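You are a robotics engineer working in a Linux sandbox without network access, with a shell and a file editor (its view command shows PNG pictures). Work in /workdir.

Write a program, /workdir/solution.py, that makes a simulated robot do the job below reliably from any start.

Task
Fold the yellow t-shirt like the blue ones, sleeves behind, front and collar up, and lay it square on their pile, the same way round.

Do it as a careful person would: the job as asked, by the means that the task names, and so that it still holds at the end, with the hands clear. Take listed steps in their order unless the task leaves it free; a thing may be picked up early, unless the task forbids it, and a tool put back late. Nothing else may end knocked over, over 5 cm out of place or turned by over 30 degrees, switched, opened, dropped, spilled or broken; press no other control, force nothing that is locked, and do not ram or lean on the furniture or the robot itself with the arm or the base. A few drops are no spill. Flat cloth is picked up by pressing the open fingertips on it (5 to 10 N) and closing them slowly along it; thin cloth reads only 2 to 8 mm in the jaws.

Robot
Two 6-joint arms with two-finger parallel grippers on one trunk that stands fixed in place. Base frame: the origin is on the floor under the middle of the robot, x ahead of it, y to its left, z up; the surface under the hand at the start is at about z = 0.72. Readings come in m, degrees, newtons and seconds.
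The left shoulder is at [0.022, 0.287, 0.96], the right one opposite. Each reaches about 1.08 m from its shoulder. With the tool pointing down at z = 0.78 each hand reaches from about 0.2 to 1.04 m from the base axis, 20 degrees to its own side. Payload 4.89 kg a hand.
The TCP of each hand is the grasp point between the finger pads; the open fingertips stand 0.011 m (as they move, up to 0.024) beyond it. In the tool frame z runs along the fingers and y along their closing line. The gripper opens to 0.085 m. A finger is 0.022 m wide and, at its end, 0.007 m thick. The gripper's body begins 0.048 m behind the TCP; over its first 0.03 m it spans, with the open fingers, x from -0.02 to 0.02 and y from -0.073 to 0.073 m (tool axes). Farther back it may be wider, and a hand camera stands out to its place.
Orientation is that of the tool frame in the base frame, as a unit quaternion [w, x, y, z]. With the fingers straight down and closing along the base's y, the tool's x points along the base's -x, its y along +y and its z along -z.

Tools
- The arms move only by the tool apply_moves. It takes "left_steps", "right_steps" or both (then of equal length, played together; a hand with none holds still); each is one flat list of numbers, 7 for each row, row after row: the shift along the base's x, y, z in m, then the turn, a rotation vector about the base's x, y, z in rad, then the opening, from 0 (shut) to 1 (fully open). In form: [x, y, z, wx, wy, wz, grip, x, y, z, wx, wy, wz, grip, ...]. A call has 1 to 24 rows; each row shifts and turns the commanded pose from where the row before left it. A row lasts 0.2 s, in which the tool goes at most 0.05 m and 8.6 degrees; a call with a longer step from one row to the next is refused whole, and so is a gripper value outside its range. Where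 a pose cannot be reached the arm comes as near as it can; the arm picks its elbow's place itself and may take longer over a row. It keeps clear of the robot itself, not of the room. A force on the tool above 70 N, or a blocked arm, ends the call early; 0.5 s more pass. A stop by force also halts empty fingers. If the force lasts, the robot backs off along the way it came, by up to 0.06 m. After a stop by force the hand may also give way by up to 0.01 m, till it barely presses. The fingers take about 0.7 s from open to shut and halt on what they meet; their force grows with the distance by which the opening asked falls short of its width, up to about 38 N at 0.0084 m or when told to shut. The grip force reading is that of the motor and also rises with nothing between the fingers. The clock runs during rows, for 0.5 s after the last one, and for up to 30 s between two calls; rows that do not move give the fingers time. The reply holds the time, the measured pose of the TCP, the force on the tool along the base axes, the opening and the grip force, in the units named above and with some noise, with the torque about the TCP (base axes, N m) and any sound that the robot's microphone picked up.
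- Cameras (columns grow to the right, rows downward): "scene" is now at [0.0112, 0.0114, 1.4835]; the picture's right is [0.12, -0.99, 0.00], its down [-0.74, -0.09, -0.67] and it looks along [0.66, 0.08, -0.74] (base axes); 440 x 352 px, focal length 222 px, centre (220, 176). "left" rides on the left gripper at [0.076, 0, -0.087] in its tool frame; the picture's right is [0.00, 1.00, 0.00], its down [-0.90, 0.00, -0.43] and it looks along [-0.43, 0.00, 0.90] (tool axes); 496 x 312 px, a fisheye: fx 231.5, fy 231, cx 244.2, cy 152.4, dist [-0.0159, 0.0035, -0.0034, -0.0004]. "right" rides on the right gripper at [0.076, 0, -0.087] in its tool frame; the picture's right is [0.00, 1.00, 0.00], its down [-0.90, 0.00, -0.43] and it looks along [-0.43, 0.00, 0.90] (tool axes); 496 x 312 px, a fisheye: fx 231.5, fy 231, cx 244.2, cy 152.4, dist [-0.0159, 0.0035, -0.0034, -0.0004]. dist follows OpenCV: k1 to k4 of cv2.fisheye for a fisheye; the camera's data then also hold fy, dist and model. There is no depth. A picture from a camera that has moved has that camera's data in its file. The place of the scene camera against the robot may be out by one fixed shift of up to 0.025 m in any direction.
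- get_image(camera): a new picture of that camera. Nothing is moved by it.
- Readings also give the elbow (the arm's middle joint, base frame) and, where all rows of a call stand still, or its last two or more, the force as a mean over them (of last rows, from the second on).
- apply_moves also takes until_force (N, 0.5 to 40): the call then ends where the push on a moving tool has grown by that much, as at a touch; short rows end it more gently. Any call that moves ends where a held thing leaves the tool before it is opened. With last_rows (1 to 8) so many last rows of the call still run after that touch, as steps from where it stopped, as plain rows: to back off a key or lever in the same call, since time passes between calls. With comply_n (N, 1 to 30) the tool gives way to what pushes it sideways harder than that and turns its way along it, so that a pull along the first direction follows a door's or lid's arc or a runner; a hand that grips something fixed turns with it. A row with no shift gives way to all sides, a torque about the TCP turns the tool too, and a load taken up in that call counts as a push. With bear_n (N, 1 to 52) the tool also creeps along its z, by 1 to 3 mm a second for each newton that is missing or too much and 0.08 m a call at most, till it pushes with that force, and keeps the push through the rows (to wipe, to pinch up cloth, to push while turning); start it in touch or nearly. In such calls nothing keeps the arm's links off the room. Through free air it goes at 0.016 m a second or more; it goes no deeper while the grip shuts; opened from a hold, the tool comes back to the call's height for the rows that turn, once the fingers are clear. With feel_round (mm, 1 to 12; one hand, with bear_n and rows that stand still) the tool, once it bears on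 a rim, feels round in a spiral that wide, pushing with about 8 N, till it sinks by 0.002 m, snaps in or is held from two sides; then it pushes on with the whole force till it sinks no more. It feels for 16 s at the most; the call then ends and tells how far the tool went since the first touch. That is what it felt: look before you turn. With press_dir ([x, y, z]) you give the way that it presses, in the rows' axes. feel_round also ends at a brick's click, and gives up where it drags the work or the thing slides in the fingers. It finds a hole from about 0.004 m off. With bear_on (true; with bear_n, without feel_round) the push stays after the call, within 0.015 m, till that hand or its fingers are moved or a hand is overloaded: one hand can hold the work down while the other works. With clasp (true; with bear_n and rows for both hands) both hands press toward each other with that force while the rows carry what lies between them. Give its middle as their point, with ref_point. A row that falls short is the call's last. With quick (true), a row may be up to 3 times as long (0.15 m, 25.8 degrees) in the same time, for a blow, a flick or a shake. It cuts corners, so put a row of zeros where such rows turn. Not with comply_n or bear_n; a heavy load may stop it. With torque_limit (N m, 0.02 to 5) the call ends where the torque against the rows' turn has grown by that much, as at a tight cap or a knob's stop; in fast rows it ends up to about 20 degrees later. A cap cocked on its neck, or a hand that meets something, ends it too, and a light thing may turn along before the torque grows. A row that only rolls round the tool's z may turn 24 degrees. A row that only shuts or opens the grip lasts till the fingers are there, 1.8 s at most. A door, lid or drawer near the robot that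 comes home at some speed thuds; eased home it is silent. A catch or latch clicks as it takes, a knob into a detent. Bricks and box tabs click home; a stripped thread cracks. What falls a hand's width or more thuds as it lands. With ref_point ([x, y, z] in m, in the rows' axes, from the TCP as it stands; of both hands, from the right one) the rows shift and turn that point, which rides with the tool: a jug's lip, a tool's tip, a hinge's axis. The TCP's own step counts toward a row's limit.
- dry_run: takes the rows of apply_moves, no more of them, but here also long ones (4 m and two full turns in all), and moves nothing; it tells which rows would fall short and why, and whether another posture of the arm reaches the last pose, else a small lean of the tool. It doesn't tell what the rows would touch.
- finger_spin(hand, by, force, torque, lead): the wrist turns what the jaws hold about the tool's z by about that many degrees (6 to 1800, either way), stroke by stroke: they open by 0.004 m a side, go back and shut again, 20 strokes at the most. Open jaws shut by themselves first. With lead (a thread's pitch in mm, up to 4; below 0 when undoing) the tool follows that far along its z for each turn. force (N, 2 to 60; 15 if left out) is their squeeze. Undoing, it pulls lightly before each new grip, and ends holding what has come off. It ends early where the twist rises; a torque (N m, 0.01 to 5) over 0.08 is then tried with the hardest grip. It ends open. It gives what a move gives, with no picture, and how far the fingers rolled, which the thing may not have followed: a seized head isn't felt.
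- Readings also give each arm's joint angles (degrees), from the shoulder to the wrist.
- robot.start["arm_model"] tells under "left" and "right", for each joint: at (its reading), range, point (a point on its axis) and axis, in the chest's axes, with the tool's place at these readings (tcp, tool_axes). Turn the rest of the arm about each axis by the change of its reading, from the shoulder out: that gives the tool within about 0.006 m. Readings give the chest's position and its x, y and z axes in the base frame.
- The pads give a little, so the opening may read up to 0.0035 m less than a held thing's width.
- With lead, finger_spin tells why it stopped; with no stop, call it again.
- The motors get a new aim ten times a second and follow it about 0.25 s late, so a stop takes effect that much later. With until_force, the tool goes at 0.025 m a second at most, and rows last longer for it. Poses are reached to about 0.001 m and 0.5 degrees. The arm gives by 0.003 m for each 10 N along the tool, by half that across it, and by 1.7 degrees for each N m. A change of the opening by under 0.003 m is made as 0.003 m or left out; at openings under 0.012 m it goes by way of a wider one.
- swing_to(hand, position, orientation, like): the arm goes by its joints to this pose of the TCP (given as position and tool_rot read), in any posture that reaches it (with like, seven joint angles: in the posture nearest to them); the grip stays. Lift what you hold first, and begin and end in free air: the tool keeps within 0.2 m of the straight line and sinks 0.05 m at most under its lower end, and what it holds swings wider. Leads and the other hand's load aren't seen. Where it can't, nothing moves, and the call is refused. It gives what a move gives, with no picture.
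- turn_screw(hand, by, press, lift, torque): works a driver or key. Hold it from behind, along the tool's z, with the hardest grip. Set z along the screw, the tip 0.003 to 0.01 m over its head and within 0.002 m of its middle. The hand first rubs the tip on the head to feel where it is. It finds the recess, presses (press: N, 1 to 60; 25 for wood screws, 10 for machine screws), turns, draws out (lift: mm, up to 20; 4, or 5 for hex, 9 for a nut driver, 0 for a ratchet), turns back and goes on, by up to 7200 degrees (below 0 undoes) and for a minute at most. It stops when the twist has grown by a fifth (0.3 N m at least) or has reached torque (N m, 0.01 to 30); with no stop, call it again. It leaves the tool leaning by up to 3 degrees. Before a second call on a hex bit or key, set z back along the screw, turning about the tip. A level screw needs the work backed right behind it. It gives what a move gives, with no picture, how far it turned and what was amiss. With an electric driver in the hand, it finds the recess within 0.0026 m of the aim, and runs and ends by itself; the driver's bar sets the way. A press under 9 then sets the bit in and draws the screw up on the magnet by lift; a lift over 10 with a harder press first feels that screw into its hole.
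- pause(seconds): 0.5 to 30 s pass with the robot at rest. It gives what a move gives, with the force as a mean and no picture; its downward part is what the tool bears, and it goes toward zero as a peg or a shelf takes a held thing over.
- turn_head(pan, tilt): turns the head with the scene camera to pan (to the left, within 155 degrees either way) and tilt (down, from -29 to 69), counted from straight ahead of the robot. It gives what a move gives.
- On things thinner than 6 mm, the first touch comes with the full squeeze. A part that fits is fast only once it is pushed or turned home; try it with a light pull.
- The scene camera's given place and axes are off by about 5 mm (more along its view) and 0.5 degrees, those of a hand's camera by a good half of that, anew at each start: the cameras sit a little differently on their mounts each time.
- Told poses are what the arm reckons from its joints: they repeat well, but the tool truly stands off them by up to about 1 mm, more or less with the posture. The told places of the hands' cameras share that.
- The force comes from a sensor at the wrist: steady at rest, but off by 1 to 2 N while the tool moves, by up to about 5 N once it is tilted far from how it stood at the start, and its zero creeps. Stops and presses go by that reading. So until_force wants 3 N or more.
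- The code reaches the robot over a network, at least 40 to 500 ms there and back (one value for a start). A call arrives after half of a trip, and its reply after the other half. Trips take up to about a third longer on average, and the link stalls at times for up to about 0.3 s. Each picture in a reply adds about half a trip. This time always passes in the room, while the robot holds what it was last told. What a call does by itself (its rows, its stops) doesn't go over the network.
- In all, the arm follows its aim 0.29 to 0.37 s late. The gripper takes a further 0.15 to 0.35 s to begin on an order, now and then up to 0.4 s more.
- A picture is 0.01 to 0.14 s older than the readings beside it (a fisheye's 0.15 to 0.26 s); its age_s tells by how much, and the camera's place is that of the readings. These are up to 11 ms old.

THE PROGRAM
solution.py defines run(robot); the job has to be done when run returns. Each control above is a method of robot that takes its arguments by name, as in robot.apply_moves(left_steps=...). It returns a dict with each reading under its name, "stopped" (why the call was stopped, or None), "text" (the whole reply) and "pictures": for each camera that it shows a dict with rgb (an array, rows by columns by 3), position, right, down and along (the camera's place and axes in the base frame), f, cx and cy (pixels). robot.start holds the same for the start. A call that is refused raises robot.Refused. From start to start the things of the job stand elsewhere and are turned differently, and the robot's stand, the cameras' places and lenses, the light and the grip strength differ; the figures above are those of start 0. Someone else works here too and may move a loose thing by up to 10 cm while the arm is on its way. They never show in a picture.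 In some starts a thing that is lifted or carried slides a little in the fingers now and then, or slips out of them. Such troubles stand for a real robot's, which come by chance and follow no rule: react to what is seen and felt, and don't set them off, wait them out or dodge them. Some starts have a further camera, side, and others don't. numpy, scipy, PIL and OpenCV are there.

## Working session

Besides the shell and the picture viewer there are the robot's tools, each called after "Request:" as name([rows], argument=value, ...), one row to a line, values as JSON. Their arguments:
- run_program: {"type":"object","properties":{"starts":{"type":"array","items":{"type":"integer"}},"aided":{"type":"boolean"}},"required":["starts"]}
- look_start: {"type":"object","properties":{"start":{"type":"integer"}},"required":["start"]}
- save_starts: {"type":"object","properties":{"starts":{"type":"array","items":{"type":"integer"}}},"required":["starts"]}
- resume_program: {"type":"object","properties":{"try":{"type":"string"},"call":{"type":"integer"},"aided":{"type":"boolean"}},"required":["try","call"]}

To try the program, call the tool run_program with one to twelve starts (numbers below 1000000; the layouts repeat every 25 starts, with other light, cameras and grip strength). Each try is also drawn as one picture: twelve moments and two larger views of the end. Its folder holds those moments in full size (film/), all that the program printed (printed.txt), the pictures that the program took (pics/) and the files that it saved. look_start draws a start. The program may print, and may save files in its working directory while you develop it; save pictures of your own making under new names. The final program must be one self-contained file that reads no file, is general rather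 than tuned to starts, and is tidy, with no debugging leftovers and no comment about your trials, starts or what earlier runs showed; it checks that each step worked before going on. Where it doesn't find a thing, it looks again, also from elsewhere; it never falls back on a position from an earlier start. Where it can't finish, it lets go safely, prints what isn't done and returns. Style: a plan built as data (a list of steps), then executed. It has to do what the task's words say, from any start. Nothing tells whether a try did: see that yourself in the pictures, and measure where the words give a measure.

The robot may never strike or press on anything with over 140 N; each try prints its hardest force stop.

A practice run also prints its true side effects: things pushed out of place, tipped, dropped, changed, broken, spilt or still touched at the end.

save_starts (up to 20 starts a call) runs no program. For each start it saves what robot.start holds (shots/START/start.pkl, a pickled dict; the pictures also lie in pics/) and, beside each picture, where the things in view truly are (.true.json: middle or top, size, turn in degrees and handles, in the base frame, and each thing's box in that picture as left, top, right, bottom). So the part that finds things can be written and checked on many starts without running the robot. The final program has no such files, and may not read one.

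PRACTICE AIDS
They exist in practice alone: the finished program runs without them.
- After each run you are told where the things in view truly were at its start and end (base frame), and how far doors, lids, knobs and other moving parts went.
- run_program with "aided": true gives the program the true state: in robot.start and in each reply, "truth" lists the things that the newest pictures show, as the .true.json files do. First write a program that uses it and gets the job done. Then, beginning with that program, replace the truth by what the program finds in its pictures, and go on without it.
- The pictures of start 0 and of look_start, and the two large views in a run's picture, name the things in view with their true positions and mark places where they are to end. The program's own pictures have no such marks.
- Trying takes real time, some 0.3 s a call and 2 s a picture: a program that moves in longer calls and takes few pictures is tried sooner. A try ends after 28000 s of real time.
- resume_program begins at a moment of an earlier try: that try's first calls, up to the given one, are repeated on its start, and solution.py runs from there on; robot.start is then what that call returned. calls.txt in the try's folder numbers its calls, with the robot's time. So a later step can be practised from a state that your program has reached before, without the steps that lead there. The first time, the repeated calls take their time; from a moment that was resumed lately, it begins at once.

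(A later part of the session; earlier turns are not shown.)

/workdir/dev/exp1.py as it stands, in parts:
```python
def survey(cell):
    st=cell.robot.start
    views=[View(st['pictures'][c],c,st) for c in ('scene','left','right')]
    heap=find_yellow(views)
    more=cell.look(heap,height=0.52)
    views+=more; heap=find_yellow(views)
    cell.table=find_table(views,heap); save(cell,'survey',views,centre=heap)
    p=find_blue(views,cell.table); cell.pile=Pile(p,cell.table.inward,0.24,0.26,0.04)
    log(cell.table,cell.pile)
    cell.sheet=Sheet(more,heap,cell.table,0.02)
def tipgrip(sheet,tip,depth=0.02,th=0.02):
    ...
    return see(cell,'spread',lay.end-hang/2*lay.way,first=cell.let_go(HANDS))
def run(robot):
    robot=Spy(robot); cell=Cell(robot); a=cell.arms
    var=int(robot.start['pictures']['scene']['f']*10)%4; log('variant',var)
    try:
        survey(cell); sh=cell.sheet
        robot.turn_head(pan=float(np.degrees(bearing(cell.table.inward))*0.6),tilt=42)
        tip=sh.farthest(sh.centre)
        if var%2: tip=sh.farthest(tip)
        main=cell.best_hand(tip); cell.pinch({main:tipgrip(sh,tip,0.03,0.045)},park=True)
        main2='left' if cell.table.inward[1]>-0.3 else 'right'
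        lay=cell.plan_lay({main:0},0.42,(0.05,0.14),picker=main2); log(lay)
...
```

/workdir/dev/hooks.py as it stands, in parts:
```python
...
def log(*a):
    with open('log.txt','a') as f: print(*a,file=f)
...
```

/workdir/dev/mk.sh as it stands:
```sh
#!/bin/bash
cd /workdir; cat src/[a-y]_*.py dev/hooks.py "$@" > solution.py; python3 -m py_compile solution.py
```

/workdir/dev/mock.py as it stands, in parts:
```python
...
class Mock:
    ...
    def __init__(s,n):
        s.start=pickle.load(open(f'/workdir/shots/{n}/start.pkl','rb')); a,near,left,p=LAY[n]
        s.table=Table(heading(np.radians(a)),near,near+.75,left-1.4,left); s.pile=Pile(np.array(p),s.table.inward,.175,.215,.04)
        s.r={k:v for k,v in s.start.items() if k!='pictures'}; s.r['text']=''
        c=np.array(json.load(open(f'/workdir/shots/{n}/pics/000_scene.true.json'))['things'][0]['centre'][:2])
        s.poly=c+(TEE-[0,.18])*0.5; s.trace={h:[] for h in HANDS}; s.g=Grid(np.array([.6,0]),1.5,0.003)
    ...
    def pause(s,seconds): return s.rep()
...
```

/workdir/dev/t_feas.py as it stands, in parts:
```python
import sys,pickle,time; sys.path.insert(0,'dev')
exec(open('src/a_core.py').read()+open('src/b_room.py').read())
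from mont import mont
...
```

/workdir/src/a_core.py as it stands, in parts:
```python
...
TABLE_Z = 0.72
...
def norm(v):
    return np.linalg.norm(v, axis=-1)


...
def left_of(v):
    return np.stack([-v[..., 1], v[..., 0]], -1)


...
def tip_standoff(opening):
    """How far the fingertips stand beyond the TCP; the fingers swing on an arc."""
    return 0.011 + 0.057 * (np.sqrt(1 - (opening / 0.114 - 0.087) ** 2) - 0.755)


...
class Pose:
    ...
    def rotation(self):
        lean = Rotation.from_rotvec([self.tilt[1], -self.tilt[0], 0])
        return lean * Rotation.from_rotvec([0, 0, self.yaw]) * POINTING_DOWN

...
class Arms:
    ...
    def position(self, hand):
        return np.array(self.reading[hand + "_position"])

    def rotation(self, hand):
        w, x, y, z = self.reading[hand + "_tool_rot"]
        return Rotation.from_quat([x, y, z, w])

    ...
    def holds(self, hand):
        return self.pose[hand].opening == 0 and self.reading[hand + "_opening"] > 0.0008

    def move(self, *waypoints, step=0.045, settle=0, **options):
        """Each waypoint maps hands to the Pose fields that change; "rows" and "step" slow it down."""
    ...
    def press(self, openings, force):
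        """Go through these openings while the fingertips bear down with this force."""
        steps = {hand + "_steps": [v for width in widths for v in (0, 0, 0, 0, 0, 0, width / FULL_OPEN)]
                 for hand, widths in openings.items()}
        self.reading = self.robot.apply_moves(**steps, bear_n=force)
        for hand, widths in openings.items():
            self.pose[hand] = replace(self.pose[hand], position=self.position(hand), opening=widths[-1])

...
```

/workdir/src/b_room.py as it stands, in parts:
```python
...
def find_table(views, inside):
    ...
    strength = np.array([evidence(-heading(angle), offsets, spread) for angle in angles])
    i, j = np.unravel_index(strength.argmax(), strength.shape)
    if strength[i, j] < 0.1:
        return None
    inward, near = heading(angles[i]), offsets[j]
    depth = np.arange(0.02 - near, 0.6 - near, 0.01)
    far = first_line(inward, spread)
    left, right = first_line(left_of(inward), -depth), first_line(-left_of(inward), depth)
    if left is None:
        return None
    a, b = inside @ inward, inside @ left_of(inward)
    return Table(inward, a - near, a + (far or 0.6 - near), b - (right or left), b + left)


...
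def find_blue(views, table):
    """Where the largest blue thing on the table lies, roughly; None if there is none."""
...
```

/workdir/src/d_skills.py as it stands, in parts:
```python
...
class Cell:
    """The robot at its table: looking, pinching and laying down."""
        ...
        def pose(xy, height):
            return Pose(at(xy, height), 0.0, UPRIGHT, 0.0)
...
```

```bash
cd /workdir && python3 - <<'E'
s=open('src/b_room.py').read()
s=s.replace('''    if left is None:
        return None
''','').replace("b - (right or left), b + left)","b - (right or 0.55), b + (left or 0.55))")
open('src/b_room.py','w').write(s)
s=open('dev/exp1.py').read()
s=s.replace("p=find_blue(views,cell.table);","p=find_blue(views,cell.table)\n    if p is None: log('NO PILE'); p=heap-0.35*left_of(cell.table.inward)\n    pass;")
open('dev/exp1.py','w').write(s)
E
dev/mk.sh dev/exp1.py; python3 dev/mock.py 12 2>&1 | head
```

```text
== start 12
wall 7
t 75
```

Request:
run_program(starts=[0,1,2,3,7,9,10,11,12,13,21,24], aided=true)

```text
start 0: the program ran to its end; ended at 13 s after 6 calls; force stops 0; side effects: child tee is still touched; picture: runs/008_start0/film.png
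truly, at the start (base frame, m): yellow t-shirt middle [0.673, -0.036, 0.745], its own corners (two of the hem, then the upper outer ends) [[0.608, -0.018, 0.722], [0.665, -0.06, 0.747], [0.674, 0.047, 0.721], [0.631, -0.104, 0.721]], the middle of its top edge [0.761, 0.014, 0.721], 21% lying open; folded blue t-shirt middle [0.777, -0.357, 0.751], turned -111.0 degrees; folded blue t-shirt middle [0.775, -0.349, 0.73], turned -114.0 degrees
truly, at the end (base frame, m): yellow t-shirt middle [0.673, -0.032, 0.742], its own corners (two of the hem, then the upper outer ends) [[0.608, -0.017, 0.722], [0.666, -0.054, 0.747], [0.674, 0.048, 0.721], [0.631, -0.104, 0.721]], the middle of its top edge [0.762, 0.014, 0.721], 20% lying open; folded blue t-shirt middle [0.777, -0.357, 0.751], turned -111.0 degrees; folded blue t-shirt middle [0.775, -0.349, 0.73], turned -114.0 degrees
<run_path>.Setback: the left hand caught no cloth
wall 140

start 1: the program ran to its end; ended at 9 s after 6 calls; force stops 0; side effects: none; picture: runs/008_start1/film.png
truly, at the start (base frame, m): yellow t-shirt middle [0.612, 0.037, 0.745], its own corners (two of the hem, then the upper outer ends) [[0.546, 0.026, 0.722], [0.614, 0.012, 0.747], [0.579, 0.114, 0.721], [0.602, -0.042, 0.721]], the middle of its top edge [0.672, 0.119, 0.721], 21% lying open; folded blue t-shirt middle [0.639, -0.362, 0.751], turned -115.0 degrees; folded blue t-shirt middle [0.637, -0.353, 0.73], turned -118.0 degrees
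truly, at the end (base frame, m): yellow t-shirt middle [0.612, 0.037, 0.745], its own corners (two of the hem, then the upper outer ends) [[0.546, 0.026, 0.722], [0.614, 0.012, 0.747], [0.579, 0.114, 0.721], [0.602, -0.042, 0.721]], the middle of its top edge [0.672, 0.119, 0.721], 21% lying open; folded blue t-shirt middle [0.639, -0.362, 0.751], turned -115.0 degrees; folded blue t-shirt middle [0.637, -0.353, 0.73], turned -118.0 degrees
<run_path>.Setback: the left hand caught no cloth
wall 39

start 2: the program ran to its end; ended at 9 s after 6 calls; force stops 0; side effects: child tee is still touched; picture: runs/008_start2/film.png
truly, at the start (base frame, m): yellow t-shirt middle [0.614, -0.133, 0.745], its own corners (two of the hem, then the upper outer ends) [[0.549, -0.151, 0.722], [0.619, -0.157, 0.747], [0.572, -0.061, 0.721], [0.612, -0.213, 0.721]], the middle of its top edge [0.664, -0.045, 0.721], 20% lying open; folded blue t-shirt middle [0.597, -0.465, 0.751], turned -105.0 degrees; folded blue t-shirt middle [0.595, -0.463, 0.73], turned -108.0 degrees
truly, at the end (base frame, m): yellow t-shirt middle [0.613, -0.133, 0.745], its own corners (two of the hem, then the upper outer ends) [[0.549, -0.151, 0.722], [0.619, -0.158, 0.747], [0.572, -0.061, 0.721], [0.612, -0.213, 0.721]], the middle of its top edge [0.664, -0.045, 0.721], 20% lying open; folded blue t-shirt middle [0.595, -0.463, 0.73], turned -108.0 degrees; folded blue t-shirt middle [0.597, -0.465, 0.751], turned -105.0 degrees
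<run_path>.Setback: the right hand caught no cloth
wall 43

start 3: the program ran to its end; ended at 10 s after 6 calls; force stops 0; side effects: none; picture: runs/008_start3/film.png
truly, at the start (base frame, m): yellow t-shirt middle [0.8, -0.09, 0.745], its own corners (two of the hem, then the upper outer ends) [[0.735, -0.106, 0.722], [0.805, -0.114, 0.747], [0.761, -0.016, 0.721], [0.797, -0.17, 0.721]], the middle of its top edge [0.853, -0.003, 0.721], 21% lying open; folded blue t-shirt middle [0.873, -0.352, 0.751], turned -59.0 degrees; folded blue t-shirt middle [0.868, -0.353, 0.73], turned -62.0 degrees
truly, at the end (base frame, m): yellow t-shirt middle [0.8, -0.09, 0.745], its own corners (two of the hem, then the upper outer ends) [[0.735, -0.106, 0.722], [0.805, -0.114, 0.747], [0.761, -0.016, 0.721], [0.797, -0.17, 0.721]], the middle of its top edge [0.853, -0.003, 0.721], 21% lying open; folded blue t-shirt middle [0.873, -0.352, 0.751], turned -59.0 degrees; folded blue t-shirt middle [0.868, -0.353, 0.73], turned -62.0 degrees
<run_path>.Setback: the left hand caught no cloth
wall 36

start 7: the program ran to its end; ended at 14 s after 6 calls; force stops 0; side effects: child tee is still touched; picture: runs/008_start7/film.png
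truly, at the start (base frame, m): yellow t-shirt middle [0.507, 0.344, 0.745], its own corners (two of the hem, then the upper outer ends) [[0.468, 0.29, 0.722], [0.527, 0.328, 0.747], [0.43, 0.375, 0.721], [0.556, 0.28, 0.721]], the middle of its top edge [0.493, 0.444, 0.721], 20% lying open
truly, at the end (base frame, m): yellow t-shirt middle [0.508, 0.342, 0.742], its own corners (two of the hem, then the upper outer ends) [[0.467, 0.29, 0.722], [0.528, 0.325, 0.746], [0.43, 0.375, 0.721], [0.555, 0.28, 0.721]], the middle of its top edge [0.493, 0.444, 0.721], 21% lying open; folded blue t-shirt middle [0.892, 0.144, 0.73], turned -33.0 degrees; folded blue t-shirt middle [0.9, 0.139, 0.751], turned -30.0 degrees
<run_path>.Setback: the left hand caught no cloth
wall 128

start 9: the program ran to its end; ended at 17 s after 6 calls; force stops 0; side effects: child tee is still touched; picture: runs/008_start9/film.png
truly, at the start (base frame, m): yellow t-shirt middle [0.36, -0.562, 0.745], its own corners (two of the hem, then the upper outer ends) [[0.313, -0.514, 0.722], [0.341, -0.578, 0.747], [0.403, -0.491, 0.721], [0.289, -0.599, 0.721]], the middle of its top edge [0.461, -0.564, 0.721], 21% lying open
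truly, at the end (base frame, m): yellow t-shirt middle [0.357, -0.562, 0.743], its own corners (two of the hem, then the upper outer ends) [[0.313, -0.514, 0.722], [0.339, -0.579, 0.746], [0.403, -0.491, 0.721], [0.289, -0.599, 0.721]], the middle of its top edge [0.461, -0.564, 0.721], 21% lying open; folded blue t-shirt middle [0.147, -0.875, 0.73], turned -151.0 degrees; folded blue t-shirt middle [0.148, -0.877, 0.751], turned -149.0 degrees
<run_path>.Setback: the right hand caught no cloth
wall 104

start 10: the program ran to its end; ended at 11 s after 6 calls; force stops 0; side effects: none; picture: runs/008_start10/film.png
truly, at the start (base frame, m): yellow t-shirt middle [0.612, 0.397, 0.745], its own corners (two of the hem, then the upper outer ends) [[0.573, 0.342, 0.722], [0.631, 0.381, 0.747], [0.534, 0.427, 0.721], [0.661, 0.334, 0.721]], the middle of its top edge [0.595, 0.497, 0.721], 21% lying open
truly, at the end (base frame, m): yellow t-shirt middle [0.612, 0.397, 0.745], its own corners (two of the hem, then the upper outer ends) [[0.573, 0.342, 0.722], [0.631, 0.381, 0.747], [0.534, 0.427, 0.721], [0.661, 0.334, 0.721]], the middle of its top edge [0.595, 0.497, 0.721], 21% lying open
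<run_path>.Setback: the left hand caught no cloth
wall 41

start 11: the program ran to its end; ended at 14 s after 6 calls; force stops 0; side effects: child tee is still touched; picture: runs/008_start11/film.png
truly, at the start (base frame, m): yellow t-shirt middle [0.74, 0.071, 0.745], its own corners (two of the hem, then the upper outer ends) [[0.673, 0.082, 0.722], [0.734, 0.047, 0.747], [0.732, 0.154, 0.721], [0.705, -0.001, 0.721]], the middle of its top edge [0.822, 0.129, 0.721], 20% lying open; folded blue t-shirt middle [0.875, -0.227, 0.751], turned -66.0 degrees
truly, at the end (base frame, m): yellow t-shirt middle [0.738, 0.069, 0.742], its own corners (two of the hem, then the upper outer ends) [[0.673, 0.082, 0.722], [0.733, 0.045, 0.745], [0.732, 0.154, 0.721], [0.704, 0.001, 0.721]], the middle of its top edge [0.822, 0.129, 0.721], 21% lying open; folded blue t-shirt middle [0.872, -0.225, 0.73], turned -69.0 degrees; folded blue t-shirt middle [0.875, -0.227, 0.751], turned -66.0 degrees
<run_path>.Setback: the right hand caught no cloth
wall 135

start 12: the program ran to its end; ended at 16 s after 6 calls; force stops 0; side effects: child tee is still touched; picture: runs/008_start12/film.png
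truly, at the start (base frame, m): yellow t-shirt middle [0.491, 0.451, 0.745], its own corners (two of the hem, then the upper outer ends) [[0.466, 0.389, 0.722], [0.513, 0.44, 0.747], [0.408, 0.462, 0.721], [0.553, 0.402, 0.721]], the middle of its top edge [0.451, 0.545, 0.721], 21% lying open; folded blue t-shirt middle [0.756, 0.297, 0.751], turned -61.0 degrees; folded blue t-shirt middle [0.752, 0.299, 0.73], turned -64.0 degrees
truly, at the end (base frame, m): yellow t-shirt middle [0.492, 0.449, 0.742], its own corners (two of the hem, then the upper outer ends) [[0.465, 0.389, 0.722], [0.515, 0.439, 0.745], [0.408, 0.462, 0.721], [0.553, 0.402, 0.721]], the middle of its top edge [0.452, 0.544, 0.721], 21% lying open; folded blue t-shirt middle [0.752, 0.299, 0.73], turned -64.0 degrees; folded blue t-shirt middle [0.756, 0.297, 0.751], turned -61.0 degrees
<run_path>.Setback: the left hand caught no cloth
wall 103

start 13: the program ran to its end; ended at 10 s after 6 calls; force stops 0; side effects: child tee is still touched; picture: runs/008_start13/film.png
truly, at the start (base frame, m): yellow t-shirt middle [0.69, -0.151, 0.745], its own corners (two of the hem, then the upper outer ends) [[0.624, -0.136, 0.722], [0.682, -0.175, 0.747], [0.688, -0.068, 0.721], [0.65, -0.221, 0.721]], the middle of its top edge [0.776, -0.098, 0.721], 21% lying open; folded blue t-shirt middle [0.716, -0.639, 0.751], turned -60.0 degrees; folded blue t-shirt middle [0.711, -0.641, 0.73], turned -62.0 degrees
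truly, at the end (base frame, m): yellow t-shirt middle [0.69, -0.151, 0.744], its own corners (two of the hem, then the upper outer ends) [[0.624, -0.136, 0.722], [0.682, -0.175, 0.747], [0.688, -0.068, 0.721], [0.65, -0.221, 0.721]], the middle of its top edge [0.776, -0.098, 0.721], 20% lying open; folded blue t-shirt middle [0.711, -0.641, 0.73], turned -62.0 degrees; folded blue t-shirt middle [0.716, -0.639, 0.751], turned -60.0 degrees
<run_path>.Setback: the right hand caught no cloth
wall 63

start 21: the program ran to its end; ended at 26 s after 11 calls; force stops 0; side effects: none; picture: runs/008_start21/film.png
truly, at the start (base frame, m): yellow t-shirt middle [0.849, -0.228, 0.745], its own corners (two of the hem, then the upper outer ends) [[0.783, -0.238, 0.722], [0.851, -0.253, 0.747], [0.816, -0.151, 0.721], [0.839, -0.307, 0.721]], the middle of its top edge [0.909, -0.146, 0.721], 21% lying open; folded blue t-shirt middle [0.799, -0.661, 0.751], turned -113.0 degrees; folded blue t-shirt middle [0.797, -0.652, 0.73], turned -115.0 degrees
truly, at the end (base frame, m): yellow t-shirt middle [0.881, -0.311, 0.74], its own corners (two of the hem, then the upper outer ends) [[0.811, -0.217, 0.726], [0.851, -0.327, 0.765], [0.789, -0.27, 0.74], [0.817, -0.238, 0.721]], the middle of its top edge [0.91, -0.183, 0.723], 25% lying open; folded blue t-shirt middle [0.799, -0.661, 0.751], turned -113.0 degrees
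<run_path>.Setback: the cloth is out of the left hand's reach
wall 221

start 24: the program ran to its end; ended at 35 s after 13 calls; force stops 0; side effects: none; picture: runs/008_start24/film.png
truly, at the start (base frame, m): yellow t-shirt middle [0.795, -0.113, 0.745], its own corners (two of the hem, then the upper outer ends) [[0.728, -0.112, 0.722], [0.793, -0.138, 0.747], [0.776, -0.032, 0.721], [0.77, -0.189, 0.721]], the middle of its top edge [0.868, -0.043, 0.721], 21% lying open; folded blue t-shirt middle [0.727, -0.465, 0.751], turned -74.0 degrees; folded blue t-shirt middle [0.725, -0.458, 0.73], turned -76.0 degrees
truly, at the end (base frame, m): yellow t-shirt middle [0.882, 0.304, 0.738], its own corners (two of the hem, then the upper outer ends) [[0.818, 0.245, 0.721], [0.868, 0.322, 0.732], [0.864, 0.342, 0.721], [0.789, 0.144, 0.727]], the middle of its top edge [0.917, 0.262, 0.722], 30% lying open; folded blue t-shirt middle [0.727, -0.465, 0.751], turned -74.0 degrees; folded blue t-shirt middle [0.725, -0.458, 0.73], turned -76.0 degrees
<run_path>.Setback: the left hand caught no cloth
wall 240
```

```bash
cd /workdir; cut -c1-330 runs/008_start0/log.txt
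```

```text
variant 1
1 1.8 survey/look l[0.703 0.066 1.153] F[-0.4  0.1  0.4] o85.1 r[ 0.694 -0.144  1.153] F[-0.6  0.3 -0.2] o85.1 
2 pic left
3 pic right
SAVE 1 survey {'top_z': 0.794, 'own_corners': [[0.608, -0.018, 0.722], [0.665, -0.06, 0.747], [0.674, 0.047, 0.721], [0.631, -0.104, 0.721]], 'lies_open': 0.21, 'neck': [0.761, 0.014, 0.721]}
Table(inward=array([1.   , 0.003]), near=np.float64(0.480319950218166), far=np.float64(1.2303199502181663), right=np.float64(-0.7577562468655562), left=np.float64(0.6472437531344447)) Pile(centre=array([ 0.769, -0.349]), ahead=array([1.   , 0.003]), width=0.24, length=0.26, height=0.04)
4 5.2 _run_module_as_main/_run_code 
5 7.2 pinch l[0.677 0.061 0.789] F[ 0.2 -0.2  0.3] o45.1 r[ 0.559 -0.389  1.08 ] F[-0.3  0.2 -0.1] o85.1 
6 13.1 pinch/squeeze l[0.676 0.061 0.754] F[-1.  -0.4  4.3] o0.3 
Traceback (most recent call last):
  File "solution.py", line 800, in run
    main=cell.best_hand(tip); cell.pinch({main:tipgrip(sh,tip,0.03,0.045)},park=True)
                              ~~~~~~~~~~^^^^^^^^^^^^^^^^^^^^^^^^^^^^^^^^^^^^^^^^^^^^^
  File "solution.py", line 640, in pinch
    raise Setback(f"the {hand} hand caught no cloth")
<run_path>.Setback: the left hand caught no cloth
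```

```bash
cd /workdir; grep -h -B1 squeeze runs/008_start{1,2,7,13,21,24}/log.txt | grep -v "^ " | cut -c1-130; grep -h "^Table\|NO PILE" runs/008_start{7,9,10,12}/log.txt | sed 's/np.float64//g; s/\(\.[0-9][0-9][0-9]\)[0-9]*/\1/g' | cut -c1-150; cat runs/005_start{0,1,8,11}/calls.txt | head -0; grep -n -i "bear\|creep" runs/004_start0/printed.txt | cut -c1-200
```

```text
5 6.6 pinch l[0.678 0.116 0.789] F[ 0.2  0.  -0.6] o45.2 r[ 0.557 -0.37   1.08 ] F[ 0.1  0.1 -0.2] o85.1 
6 8.6 pinch/squeeze l[0.678 0.116 0.785] F[ 0.1 -0.3 -0.1] o0.0 
--
5 7.2 pinch l[0.558 0.37  1.08 ] F[ 0.5  0.3 -0.5] o85.2 r[ 0.616 -0.237  0.789] F[-0.1 -0.3  0.8] o45.1 
6 9.1 pinch/squeeze r[ 0.616 -0.237  0.785] F[-0.5 -0.7  0.5] o0.0 
--
5 7.8 pinch l[0.569 0.265 0.789] F[ 0.6 -0.2 -0.1] o45.2 r[ 0.558 -0.37   1.08 ] F[-0.1 -0.4 -1. ] o85.3 
6 14.3 pinch/squeeze l[0.569 0.265 0.754] F[0.5 0.7 3. ] o0.0 
--
5 7.7 pinch l[0.557 0.37  1.08 ] F[-0.5 -0.2 -0.1] o85.1 r[ 0.648 -0.243  0.789] F[0.1 0.  0.2] o44.8 
6 9.6 pinch/squeeze r[ 0.649 -0.243  0.783] F[ 0.1 -0.2  0.5] o0.0 
--
5 8.0 pinch l[0.56  0.403 1.08 ] F[ 0.8 -0.7 -0.5] o85.1 r[ 0.813 -0.136  0.79 ] F[-0.2  0.   0.6] o45.5 
6 14.4 pinch/squeeze r[ 0.813 -0.136  0.758] F[-0.8 -0.6  4.5] o2.1 
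--
5 9.3 pinch l[ 0.773 -0.015  0.79 ] F[-0.6  0.1  0.8] o45.2 r[ 0.557 -0.462  1.081] F[-0.3 -0.1 -0.1] o85.2 
6 16.1 pinch/squeeze l[ 0.773 -0.015  0.754] F[ 0.8 -0.6  5.6] o3.6 
--
12 32.4 pinch l[0.79  0.16  0.765] F[-0.3 -0.4  0.4] o45.6 r[ 0.559 -0.384  1.081] F[-0.1  0.2  0.3] o85.2 
13 34.6 pinch/squeeze l[0.79  0.161 0.76 ] F[-0.7  0.   0. ] o0.0 
Table(inward=array([0.712, 0.702]), near=(0.428), far=(1.178), right=(-0.848), left=(0.566)) Pile(centre=array([0.888, 0.13 ]), ahead=array([0.712, 0.
Table(inward=array([ 0.706, -0.708]), near=(0.480), far=(1.225), right=(-0.801), left=(0.598)) Pile(centre=array([ 0.142, -0.863]), ahead=array([ 0.70
Table(inward=array([0.71 , 0.704]), near=(0.477), far=(1.242), right=(-0.852), left=(0.562)) Pile(centre=array([0.867, 0.103]), ahead=array([0.71 , 0.
Table(inward=array([0.708, 0.706]), near=(0.480), far=(1.235), right=(-0.751), left=(0.643)) Pile(centre=array([0.743, 0.297]), ahead=array([0.708, 0.
```

```bash
cd /workdir && python3 - <<'E'
s=open('dev/exp1.py').read()
s=s.replace("def run(robot):","""STYLE=[0]
def squeeze(self,grips):
    a=self.arms
    for h in grips:
        p=a.pose[h]; z=TABLE_Z-0.004+tip_standoff(p.opening)*np.cos(norm(p.tilt))
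        a.move({h:dict(position=np.array([*p.position[:2],z]))},step=0.02,until_force=4.5)
    st=STYLE[0]; t=self.robot.t
    if st==0: a.press({h:[g.width,0.0] for h,g in grips.items()},6.0)
    elif st==3: a.press({h:[g.width,g.width*.7,g.width*.4,0.0] for h,g in grips.items()},6.0)
    else:
        way=[];n=5
        for i in range(1,n+1):
            pt={}
            for h,g in grips.items():
                p=a.pose[h]; w=g.width*(1-i/n) if i<n-1 else g.width*0.3 if i==n-1 else 0
                ey=p.rotation().apply([0,1,0]); ey*=np.sign(ey[:2]@g.across); ex=p.rotation().apply([1,0,0])
                sh=ey*(g.width-w)/2*0.8 if st==2 else ex*0.0025*(i%2)
                pt[h]=dict(position=p.position+sh+[0,0,tip_standoff(w)-tip_standoff(g.width)-0.001],opening=w)
            way.append(pt)
        a.move(*way)
        if any(a.reading[h+'_opening']>0.012 for h in grips): a.reading=self.robot.pause(seconds=0.5)
    log('PINCH style',st,'dt',round(self.robot.t-t,1),[(a.reading[h+'_opening'],round(a.position(h)[2],4)) for h in grips])
Cell.squeeze=squeeze
_pinch=Cell.pinch
def pinch(self,grips,park=False):
    try: _pinch(self,grips,park)
    except Setback as e:
        if 'caught' not in str(e): raise
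        bad={h:g for h,g in grips.items() if not self.arms.holds(h)}
        self.arms.move({h:dict(position=self.arms.position(h)+[0,0,0.04]) for h in bad},{h:dict(opening=0.05) for h in bad})
        old=STYLE[0]; STYLE[0]=3
        _pinch(self,{h:replace(g,xy=g.xy+0.012*g.across,width=0.055) for h,g in bad.items()}); STYLE[0]=old
Cell.pinch=pinch
def run(robot):""")
s=s.replace("log('variant',var)","STYLE[0]=int(robot.start['pictures']['scene']['f']*10)//4%3; log('variant',var,STYLE)")
s=s.replace("0.03,0.045)","0.035,0.04)")
open('dev/exp1.py','w').write(s)
import pickle
for n in [0,1,2,3,7,9,10,11,12,13,21,24]:
    f=int(pickle.load(open(f'shots/{n}/start.pkl','rb'))['pictures']['scene']['f']*10); print(n,f%4,f//4%3,end=' | ')
E
dev/mk.sh dev/exp1.py; python3 dev/mock.py 0 2 12 2>&1 | grep -v LOW| head
```

```text
0 1 0 | 1 1 2 | 2 0 2 | 3 3 1 | 7 0 1 | 9 2 1 | 10 1 0 | 11 0 2 | 12 2 1 | 13 0 2 | 21 3 2 | 24 3 1 | == start 0
wall 5
t 76
== start 2
wall 6
t 78
== start 12
wall 8
t 83
```

Request:
run_program(starts=[0,1,2,3,7,9,10,11,12,13,21,24], aided=true)

```text
start 0: the program ran to its end; ended at 94 s after 41 calls; force stops 0; side effects: none; picture: runs/009_start0/film.png
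truly, at the start (base frame, m): yellow t-shirt middle [0.673, -0.036, 0.745], its own corners (two of the hem, then the upper outer ends) [[0.608, -0.018, 0.722], [0.665, -0.06, 0.747], [0.674, 0.047, 0.721], [0.631, -0.104, 0.721]], the middle of its top edge [0.761, 0.014, 0.721], 21% lying open; folded blue t-shirt middle [0.777, -0.357, 0.751], turned -111.0 degrees; folded blue t-shirt middle [0.775, -0.349, 0.73], turned -114.0 degrees
truly, at the end (base frame, m): yellow t-shirt middle [0.732, 0.202, 0.726], its own corners (two of the hem, then the upper outer ends) [[0.655, 0.434, 0.724], [0.51, 0.236, 0.736], [0.702, -0.039, 0.721], [0.87, 0.254, 0.721]], the middle of its top edge [0.896, 0.111, 0.722], 78% lying open
wall 1079

start 1: the program ran to its end; ended at 85 s after 40 calls; force stops 0; side effects: none; picture: runs/009_start1/film.png
truly, at the start (base frame, m): yellow t-shirt middle [0.612, 0.037, 0.745], its own corners (two of the hem, then the upper outer ends) [[0.546, 0.026, 0.722], [0.614, 0.012, 0.747], [0.579, 0.114, 0.721], [0.602, -0.042, 0.721]], the middle of its top edge [0.672, 0.119, 0.721], 21% lying open; folded blue t-shirt middle [0.639, -0.362, 0.751], turned -115.0 degrees; folded blue t-shirt middle [0.637, -0.353, 0.73], turned -118.0 degrees
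truly, at the end (base frame, m): yellow t-shirt middle [0.559, 0.015, 0.726], its own corners (two of the hem, then the upper outer ends) [[0.745, 0.203, 0.735], [0.78, -0.097, 0.733], [0.474, -0.141, 0.74], [0.473, 0.214, 0.726]], the middle of its top edge [0.511, -0.037, 0.727], 70% lying open; folded blue t-shirt middle [0.639, -0.362, 0.751], turned -115.0 degrees
wall 953

start 2: the program ran to its end; ended at 68 s after 30 calls; force stops 0; side effects: none; picture: runs/009_start2/film.png
truly, at the start (base frame, m): yellow t-shirt middle [0.614, -0.133, 0.745], its own corners (two of the hem, then the upper outer ends) [[0.549, -0.151, 0.722], [0.619, -0.157, 0.747], [0.572, -0.061, 0.721], [0.612, -0.213, 0.721]], the middle of its top edge [0.664, -0.045, 0.721], 20% lying open; folded blue t-shirt middle [0.597, -0.465, 0.751], turned -105.0 degrees; folded blue t-shirt middle [0.595, -0.463, 0.73], turned -108.0 degrees
truly, at the end (base frame, m): yellow t-shirt middle [0.567, 0.17, 0.728], its own corners (two of the hem, then the upper outer ends) [[0.462, -0.06, 0.739], [0.525, 0.107, 0.722], [0.562, 0.38, 0.765], [0.746, 0.022, 0.725]], the middle of its top edge [0.704, 0.279, 0.722], 63% lying open
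wall 796

start 3: the program ran to its end; ended at 69 s after 30 calls; force stops 0; side effects: none; picture: runs/009_start3/film.png
truly, at the start (base frame, m): yellow t-shirt middle [0.8, -0.09, 0.745], its own corners (two of the hem, then the upper outer ends) [[0.735, -0.106, 0.722], [0.805, -0.114, 0.747], [0.761, -0.016, 0.721], [0.797, -0.17, 0.721]], the middle of its top edge [0.853, -0.003, 0.721], 21% lying open; folded blue t-shirt middle [0.873, -0.352, 0.751], turned -59.0 degrees; folded blue t-shirt middle [0.868, -0.353, 0.73], turned -62.0 degrees
truly, at the end (base frame, m): yellow t-shirt middle [0.751, 0.287, 0.733], its own corners (two of the hem, then the upper outer ends) [[0.838, 0.394, 0.742], [0.875, 0.372, 0.721], [0.584, 0.236, 0.727], [0.599, 0.273, 0.75]], the middle of its top edge [0.644, 0.167, 0.724], 32% lying open
wall 864

start 7: the program ran to its end; ended at 42 s after 20 calls; force stops 0; side effects: child tee is still touched; picture: runs/009_start7/film.png
truly, at the start (base frame, m): yellow t-shirt middle [0.507, 0.344, 0.745], its own corners (two of the hem, then the upper outer ends) [[0.468, 0.29, 0.722], [0.527, 0.328, 0.747], [0.43, 0.375, 0.721], [0.556, 0.28, 0.721]], the middle of its top edge [0.493, 0.444, 0.721], 20% lying open
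truly, at the end (base frame, m): yellow t-shirt middle [0.69, 0.495, 0.738], its own corners (two of the hem, then the upper outer ends) [[0.548, 0.458, 0.722], [0.572, 0.548, 0.722], [0.89, 0.634, 0.737], [0.54, 0.382, 0.724]], the middle of its top edge [0.761, 0.445, 0.722], 39% lying open; folded blue t-shirt middle [0.9, 0.139, 0.751], turned -30.0 degrees; folded blue t-shirt middle [0.892, 0.144, 0.73], turned -33.0 degrees
<run_path>.Setback: the right hand did not get where it was sent
wall 512

start 9: the program ran to its end; ended at 108 s after 43 calls; force stops 0; side effects: none; picture: runs/009_start9/film.png
truly, at the start (base frame, m): yellow t-shirt middle [0.36, -0.562, 0.745], its own corners (two of the hem, then the upper outer ends) [[0.313, -0.514, 0.722], [0.341, -0.578, 0.747], [0.403, -0.491, 0.721], [0.289, -0.599, 0.721]], the middle of its top edge [0.461, -0.564, 0.721], 21% lying open
truly, at the end (base frame, m): yellow t-shirt middle [0.654, -0.328, 0.724], its own corners (two of the hem, then the upper outer ends) [[0.417, -0.293, 0.737], [0.521, -0.537, 0.74], [0.845, -0.494, 0.732], [0.657, -0.069, 0.732]], the middle of its top edge [0.828, -0.247, 0.722], 93% lying open
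wall 1086

start 10: the program ran to its end; ended at 53 s after 19 calls; force stops 0; side effects: child tee is still touched; picture: runs/009_start10/film.png
truly, at the start (base frame, m): yellow t-shirt middle [0.612, 0.397, 0.745], its own corners (two of the hem, then the upper outer ends) [[0.573, 0.342, 0.722], [0.631, 0.381, 0.747], [0.534, 0.427, 0.721], [0.661, 0.334, 0.721]], the middle of its top edge [0.595, 0.497, 0.721], 21% lying open
truly, at the end (base frame, m): yellow t-shirt middle [0.684, 0.602, 0.734], its own corners (two of the hem, then the upper outer ends) [[0.769, 0.732, 0.745], [0.668, 0.739, 0.744], [0.49, 0.542, 0.728], [0.687, 0.498, 0.758]], the middle of its top edge [0.678, 0.427, 0.727], 41% lying open
<run_path>.Setback: the cloth is out of the right hand's reach
wall 636

start 11: the program ran to its end; ended at 87 s after 41 calls; force stops 0; side effects: none; picture: runs/009_start11/film.png
truly, at the start (base frame, m): yellow t-shirt middle [0.74, 0.071, 0.745], its own corners (two of the hem, then the upper outer ends) [[0.673, 0.082, 0.722], [0.734, 0.047, 0.747], [0.732, 0.154, 0.721], [0.705, -0.001, 0.721]], the middle of its top edge [0.822, 0.129, 0.721], 20% lying open; folded blue t-shirt middle [0.875, -0.227, 0.751], turned -66.0 degrees
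truly, at the end (base frame, m): yellow t-shirt middle [0.797, 0.247, 0.727], its own corners (two of the hem, then the upper outer ends) [[0.631, 0.35, 0.733], [0.801, 0.491, 0.722], [0.883, 0.197, 0.73], [0.684, 0.103, 0.721]], the middle of its top edge [0.912, 0.084, 0.724], 69% lying open
wall 939

start 12: the program ran to its end; ended at 55 s after 20 calls; force stops 0; side effects: child tee is still touched; picture: runs/009_start12/film.png
truly, at the start (base frame, m): yellow t-shirt middle [0.491, 0.451, 0.745], its own corners (two of the hem, then the upper outer ends) [[0.466, 0.389, 0.722], [0.513, 0.44, 0.747], [0.408, 0.462, 0.721], [0.553, 0.402, 0.721]], the middle of its top edge [0.451, 0.545, 0.721], 21% lying open; folded blue t-shirt middle [0.756, 0.297, 0.751], turned -61.0 degrees; folded blue t-shirt middle [0.752, 0.299, 0.73], turned -64.0 degrees
truly, at the end (base frame, m): yellow t-shirt middle [0.51, 0.606, 0.732], its own corners (two of the hem, then the upper outer ends) [[0.357, 0.44, 0.732], [0.403, 0.596, 0.732], [0.631, 0.815, 0.732], [0.489, 0.406, 0.735]], the middle of its top edge [0.592, 0.577, 0.723], 43% lying open; folded blue t-shirt middle [0.752, 0.299, 0.73], turned -64.0 degrees; folded blue t-shirt middle [0.756, 0.297, 0.751], turned -61.0 degrees
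<run_path>.Setback: the right hand did not get where it was sent
wall 637

start 13: the program ran to its end; ended at 90 s after 42 calls; force stops 0; side effects: none; picture: runs/009_start13/film.png
truly, at the start (base frame, m): yellow t-shirt middle [0.69, -0.151, 0.745], its own corners (two of the hem, then the upper outer ends) [[0.624, -0.136, 0.722], [0.682, -0.175, 0.747], [0.688, -0.068, 0.721], [0.65, -0.221, 0.721]], the middle of its top edge [0.776, -0.098, 0.721], 21% lying open; folded blue t-shirt middle [0.716, -0.639, 0.751], turned -60.0 degrees; folded blue t-shirt middle [0.711, -0.641, 0.73], turned -62.0 degrees
truly, at the end (base frame, m): yellow t-shirt middle [0.526, 0.056, 0.726], its own corners (two of the hem, then the upper outer ends) [[0.728, -0.078, 0.722], [0.687, 0.223, 0.727], [0.469, 0.258, 0.732], [0.472, -0.176, 0.735]], the middle of its top edge [0.555, 0.048, 0.726], 65% lying open
wall 1004

start 21: the program ran to its end; ended at 103 s after 44 calls; force stops 0; side effects: none; picture: runs/009_start21/film.png
truly, at the start (base frame, m): yellow t-shirt middle [0.849, -0.228, 0.745], its own corners (two of the hem, then the upper outer ends) [[0.783, -0.238, 0.722], [0.851, -0.253, 0.747], [0.816, -0.151, 0.721], [0.839, -0.307, 0.721]], the middle of its top edge [0.909, -0.146, 0.721], 21% lying open; folded blue t-shirt middle [0.799, -0.661, 0.751], turned -113.0 degrees; folded blue t-shirt middle [0.797, -0.652, 0.73], turned -115.0 degrees
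truly, at the end (base frame, m): yellow t-shirt middle [0.675, 0.051, 0.726], its own corners (two of the hem, then the upper outer ends) [[0.85, 0.222, 0.722], [0.869, -0.092, 0.731], [0.614, -0.183, 0.724], [0.616, 0.213, 0.734]], the middle of its top edge [0.701, 0.046, 0.726], 65% lying open
wall 1140

start 24: the program ran to its end; ended at 108 s after 44 calls; force stops 0; side effects: none; picture: runs/009_start24/film.png
truly, at the start (base frame, m): yellow t-shirt middle [0.795, -0.113, 0.745], its own corners (two of the hem, then the upper outer ends) [[0.728, -0.112, 0.722], [0.793, -0.138, 0.747], [0.776, -0.032, 0.721], [0.77, -0.189, 0.721]], the middle of its top edge [0.868, -0.043, 0.721], 21% lying open; folded blue t-shirt middle [0.727, -0.465, 0.751], turned -74.0 degrees; folded blue t-shirt middle [0.725, -0.458, 0.73], turned -76.0 degrees
truly, at the end (base frame, m): yellow t-shirt middle [0.651, 0.028, 0.725], its own corners (two of the hem, then the upper outer ends) [[0.854, 0.181, 0.73], [0.84, -0.111, 0.723], [0.568, -0.209, 0.732], [0.576, 0.236, 0.732]], the middle of its top edge [0.655, 0.023, 0.726], 70% lying open
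wall 1080
```

```bash
cd /workdir; for d in runs/009_*; do echo $d $(grep -h "^variant\|^pair\|taut" $d/log.txt | cut -c1-14); grep -h "^PINCH" $d/log.txt | sed 's/np.float64//g; s/PINCH style//' | tr '\n' ';'; echo; done
```

```text
runs/009_start0 variant 1 [0] taut at 0.4162 pair (0, 1) taut at 0.2595
 0 dt 3.3 [(0.0059, (0.7544))]; 0 dt 2.5 [(0.0031, (0.7455))]; 0 dt 3.3 [(0.0048, (0.7483))]; 0 dt 5.9 [(0.0031, (0.7455)), (0.0045, (0.7464))];
runs/009_start1 variant 1 [2] taut at 0.4542 pair (2, 3) taut at 0.3762
 2 dt 1.8 [(0.0026, (0.7519))]; 2 dt 2.4 [(0.0059, (0.7531))]; 2 dt 2.4 [(0.005, (0.7493))]; 2 dt 2.7 [(0.0033, (0.7472)), (0.0056, (0.7497))];
runs/009_start10 variant 1 [0]
 0 dt 6.1 [(0.006, (0.75))]; 0 dt 2.5 [(0.0048, (0.7524))];
runs/009_start11 variant 0 [2] taut at 0.4674 pair (0, 1) taut at 0.2352
 2 dt 1.7 [(0.0065, (0.7564))]; 2 dt 1.7 [(0.0032, (0.7459))]; 2 dt 1.7 [(0.0049, (0.749))]; 2 dt 3.0 [(0.0036, (0.7456)), (0.0043, (0.7478))];
runs/009_start12 variant 2 [1]
 1 dt 3.2 [(0.0062, (0.7563))]; 1 dt 2.9 [(0.0035, (0.7477))];
runs/009_start13 variant 0 [2] taut at 0.4979 pair (2, 3) taut at 0.4053
 2 dt 1.7 [(0.0065, (0.7558))]; 2 dt 2.4 [(0.003, (0.7466))]; 2 dt 1.7 [(0.0057, (0.7482))]; 2 dt 1.7 [(0.0061, (0.7506)), (0.0034, (0.7466))];
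runs/009_start2 variant 0 [2] taut at 0.5095 pair None
 2 dt 2.6 [(0.0053, (0.7557))]; 2 dt 2.3 [(0.0031, (0.7464))]; 2 dt 2.4 [(0.0031, (0.7466))];
runs/009_start21 variant 3 [2] taut at 0.4509 pair (2, 3) taut at 0.4242
 2 dt 1.8 [(0.0053, (0.7554))]; 2 dt 1.8 [(0.0053, (0.7465))]; 2 dt 1.8 [(0.0044, (0.7476))]; 2 dt 1.8 [(0.0053, (0.7466)), (0.0037, (0.7467))];
runs/009_start24 variant 3 [1] taut at 0.5002 pair (2, 3) taut at 0.4532
 1 dt 2.0 [(0.0032, (0.7512))]; 1 dt 2.0 [(0.0032, (0.7496))]; 1 dt 2.0 [(0.0032, (0.7465))]; 1 dt 2.0 [(0.0044, (0.7467)), (0.0044, (0.7466))];
runs/009_start3 variant 3 [1] taut at 0.3647 pair None
 1 dt 1.9 [(0.0041, (0.7522))]; 1 dt 2.0 [(0.0056, (0.7522))]; 1 dt 2.0 [(0.0071, (0.7498))];
runs/009_start7 variant 0 [1]
 1 dt 1.8 [(0.0061, (0.7573))]; 1 dt 1.7 [(0.0044, (0.7472))];
runs/009_start9 variant 2 [1] taut at 0.4716 pair (0, 1) taut at 0.3014
 1 dt 2.0 [(0.0057, (0.7562))]; 1 dt 2.0 [(0.0046, (0.7489))]; 1 dt 2.7 [(0.0061, (0.7471))]; 1 dt 2.7 [(0.003, (0.7458)), (0.0034, (0.7464))];
```

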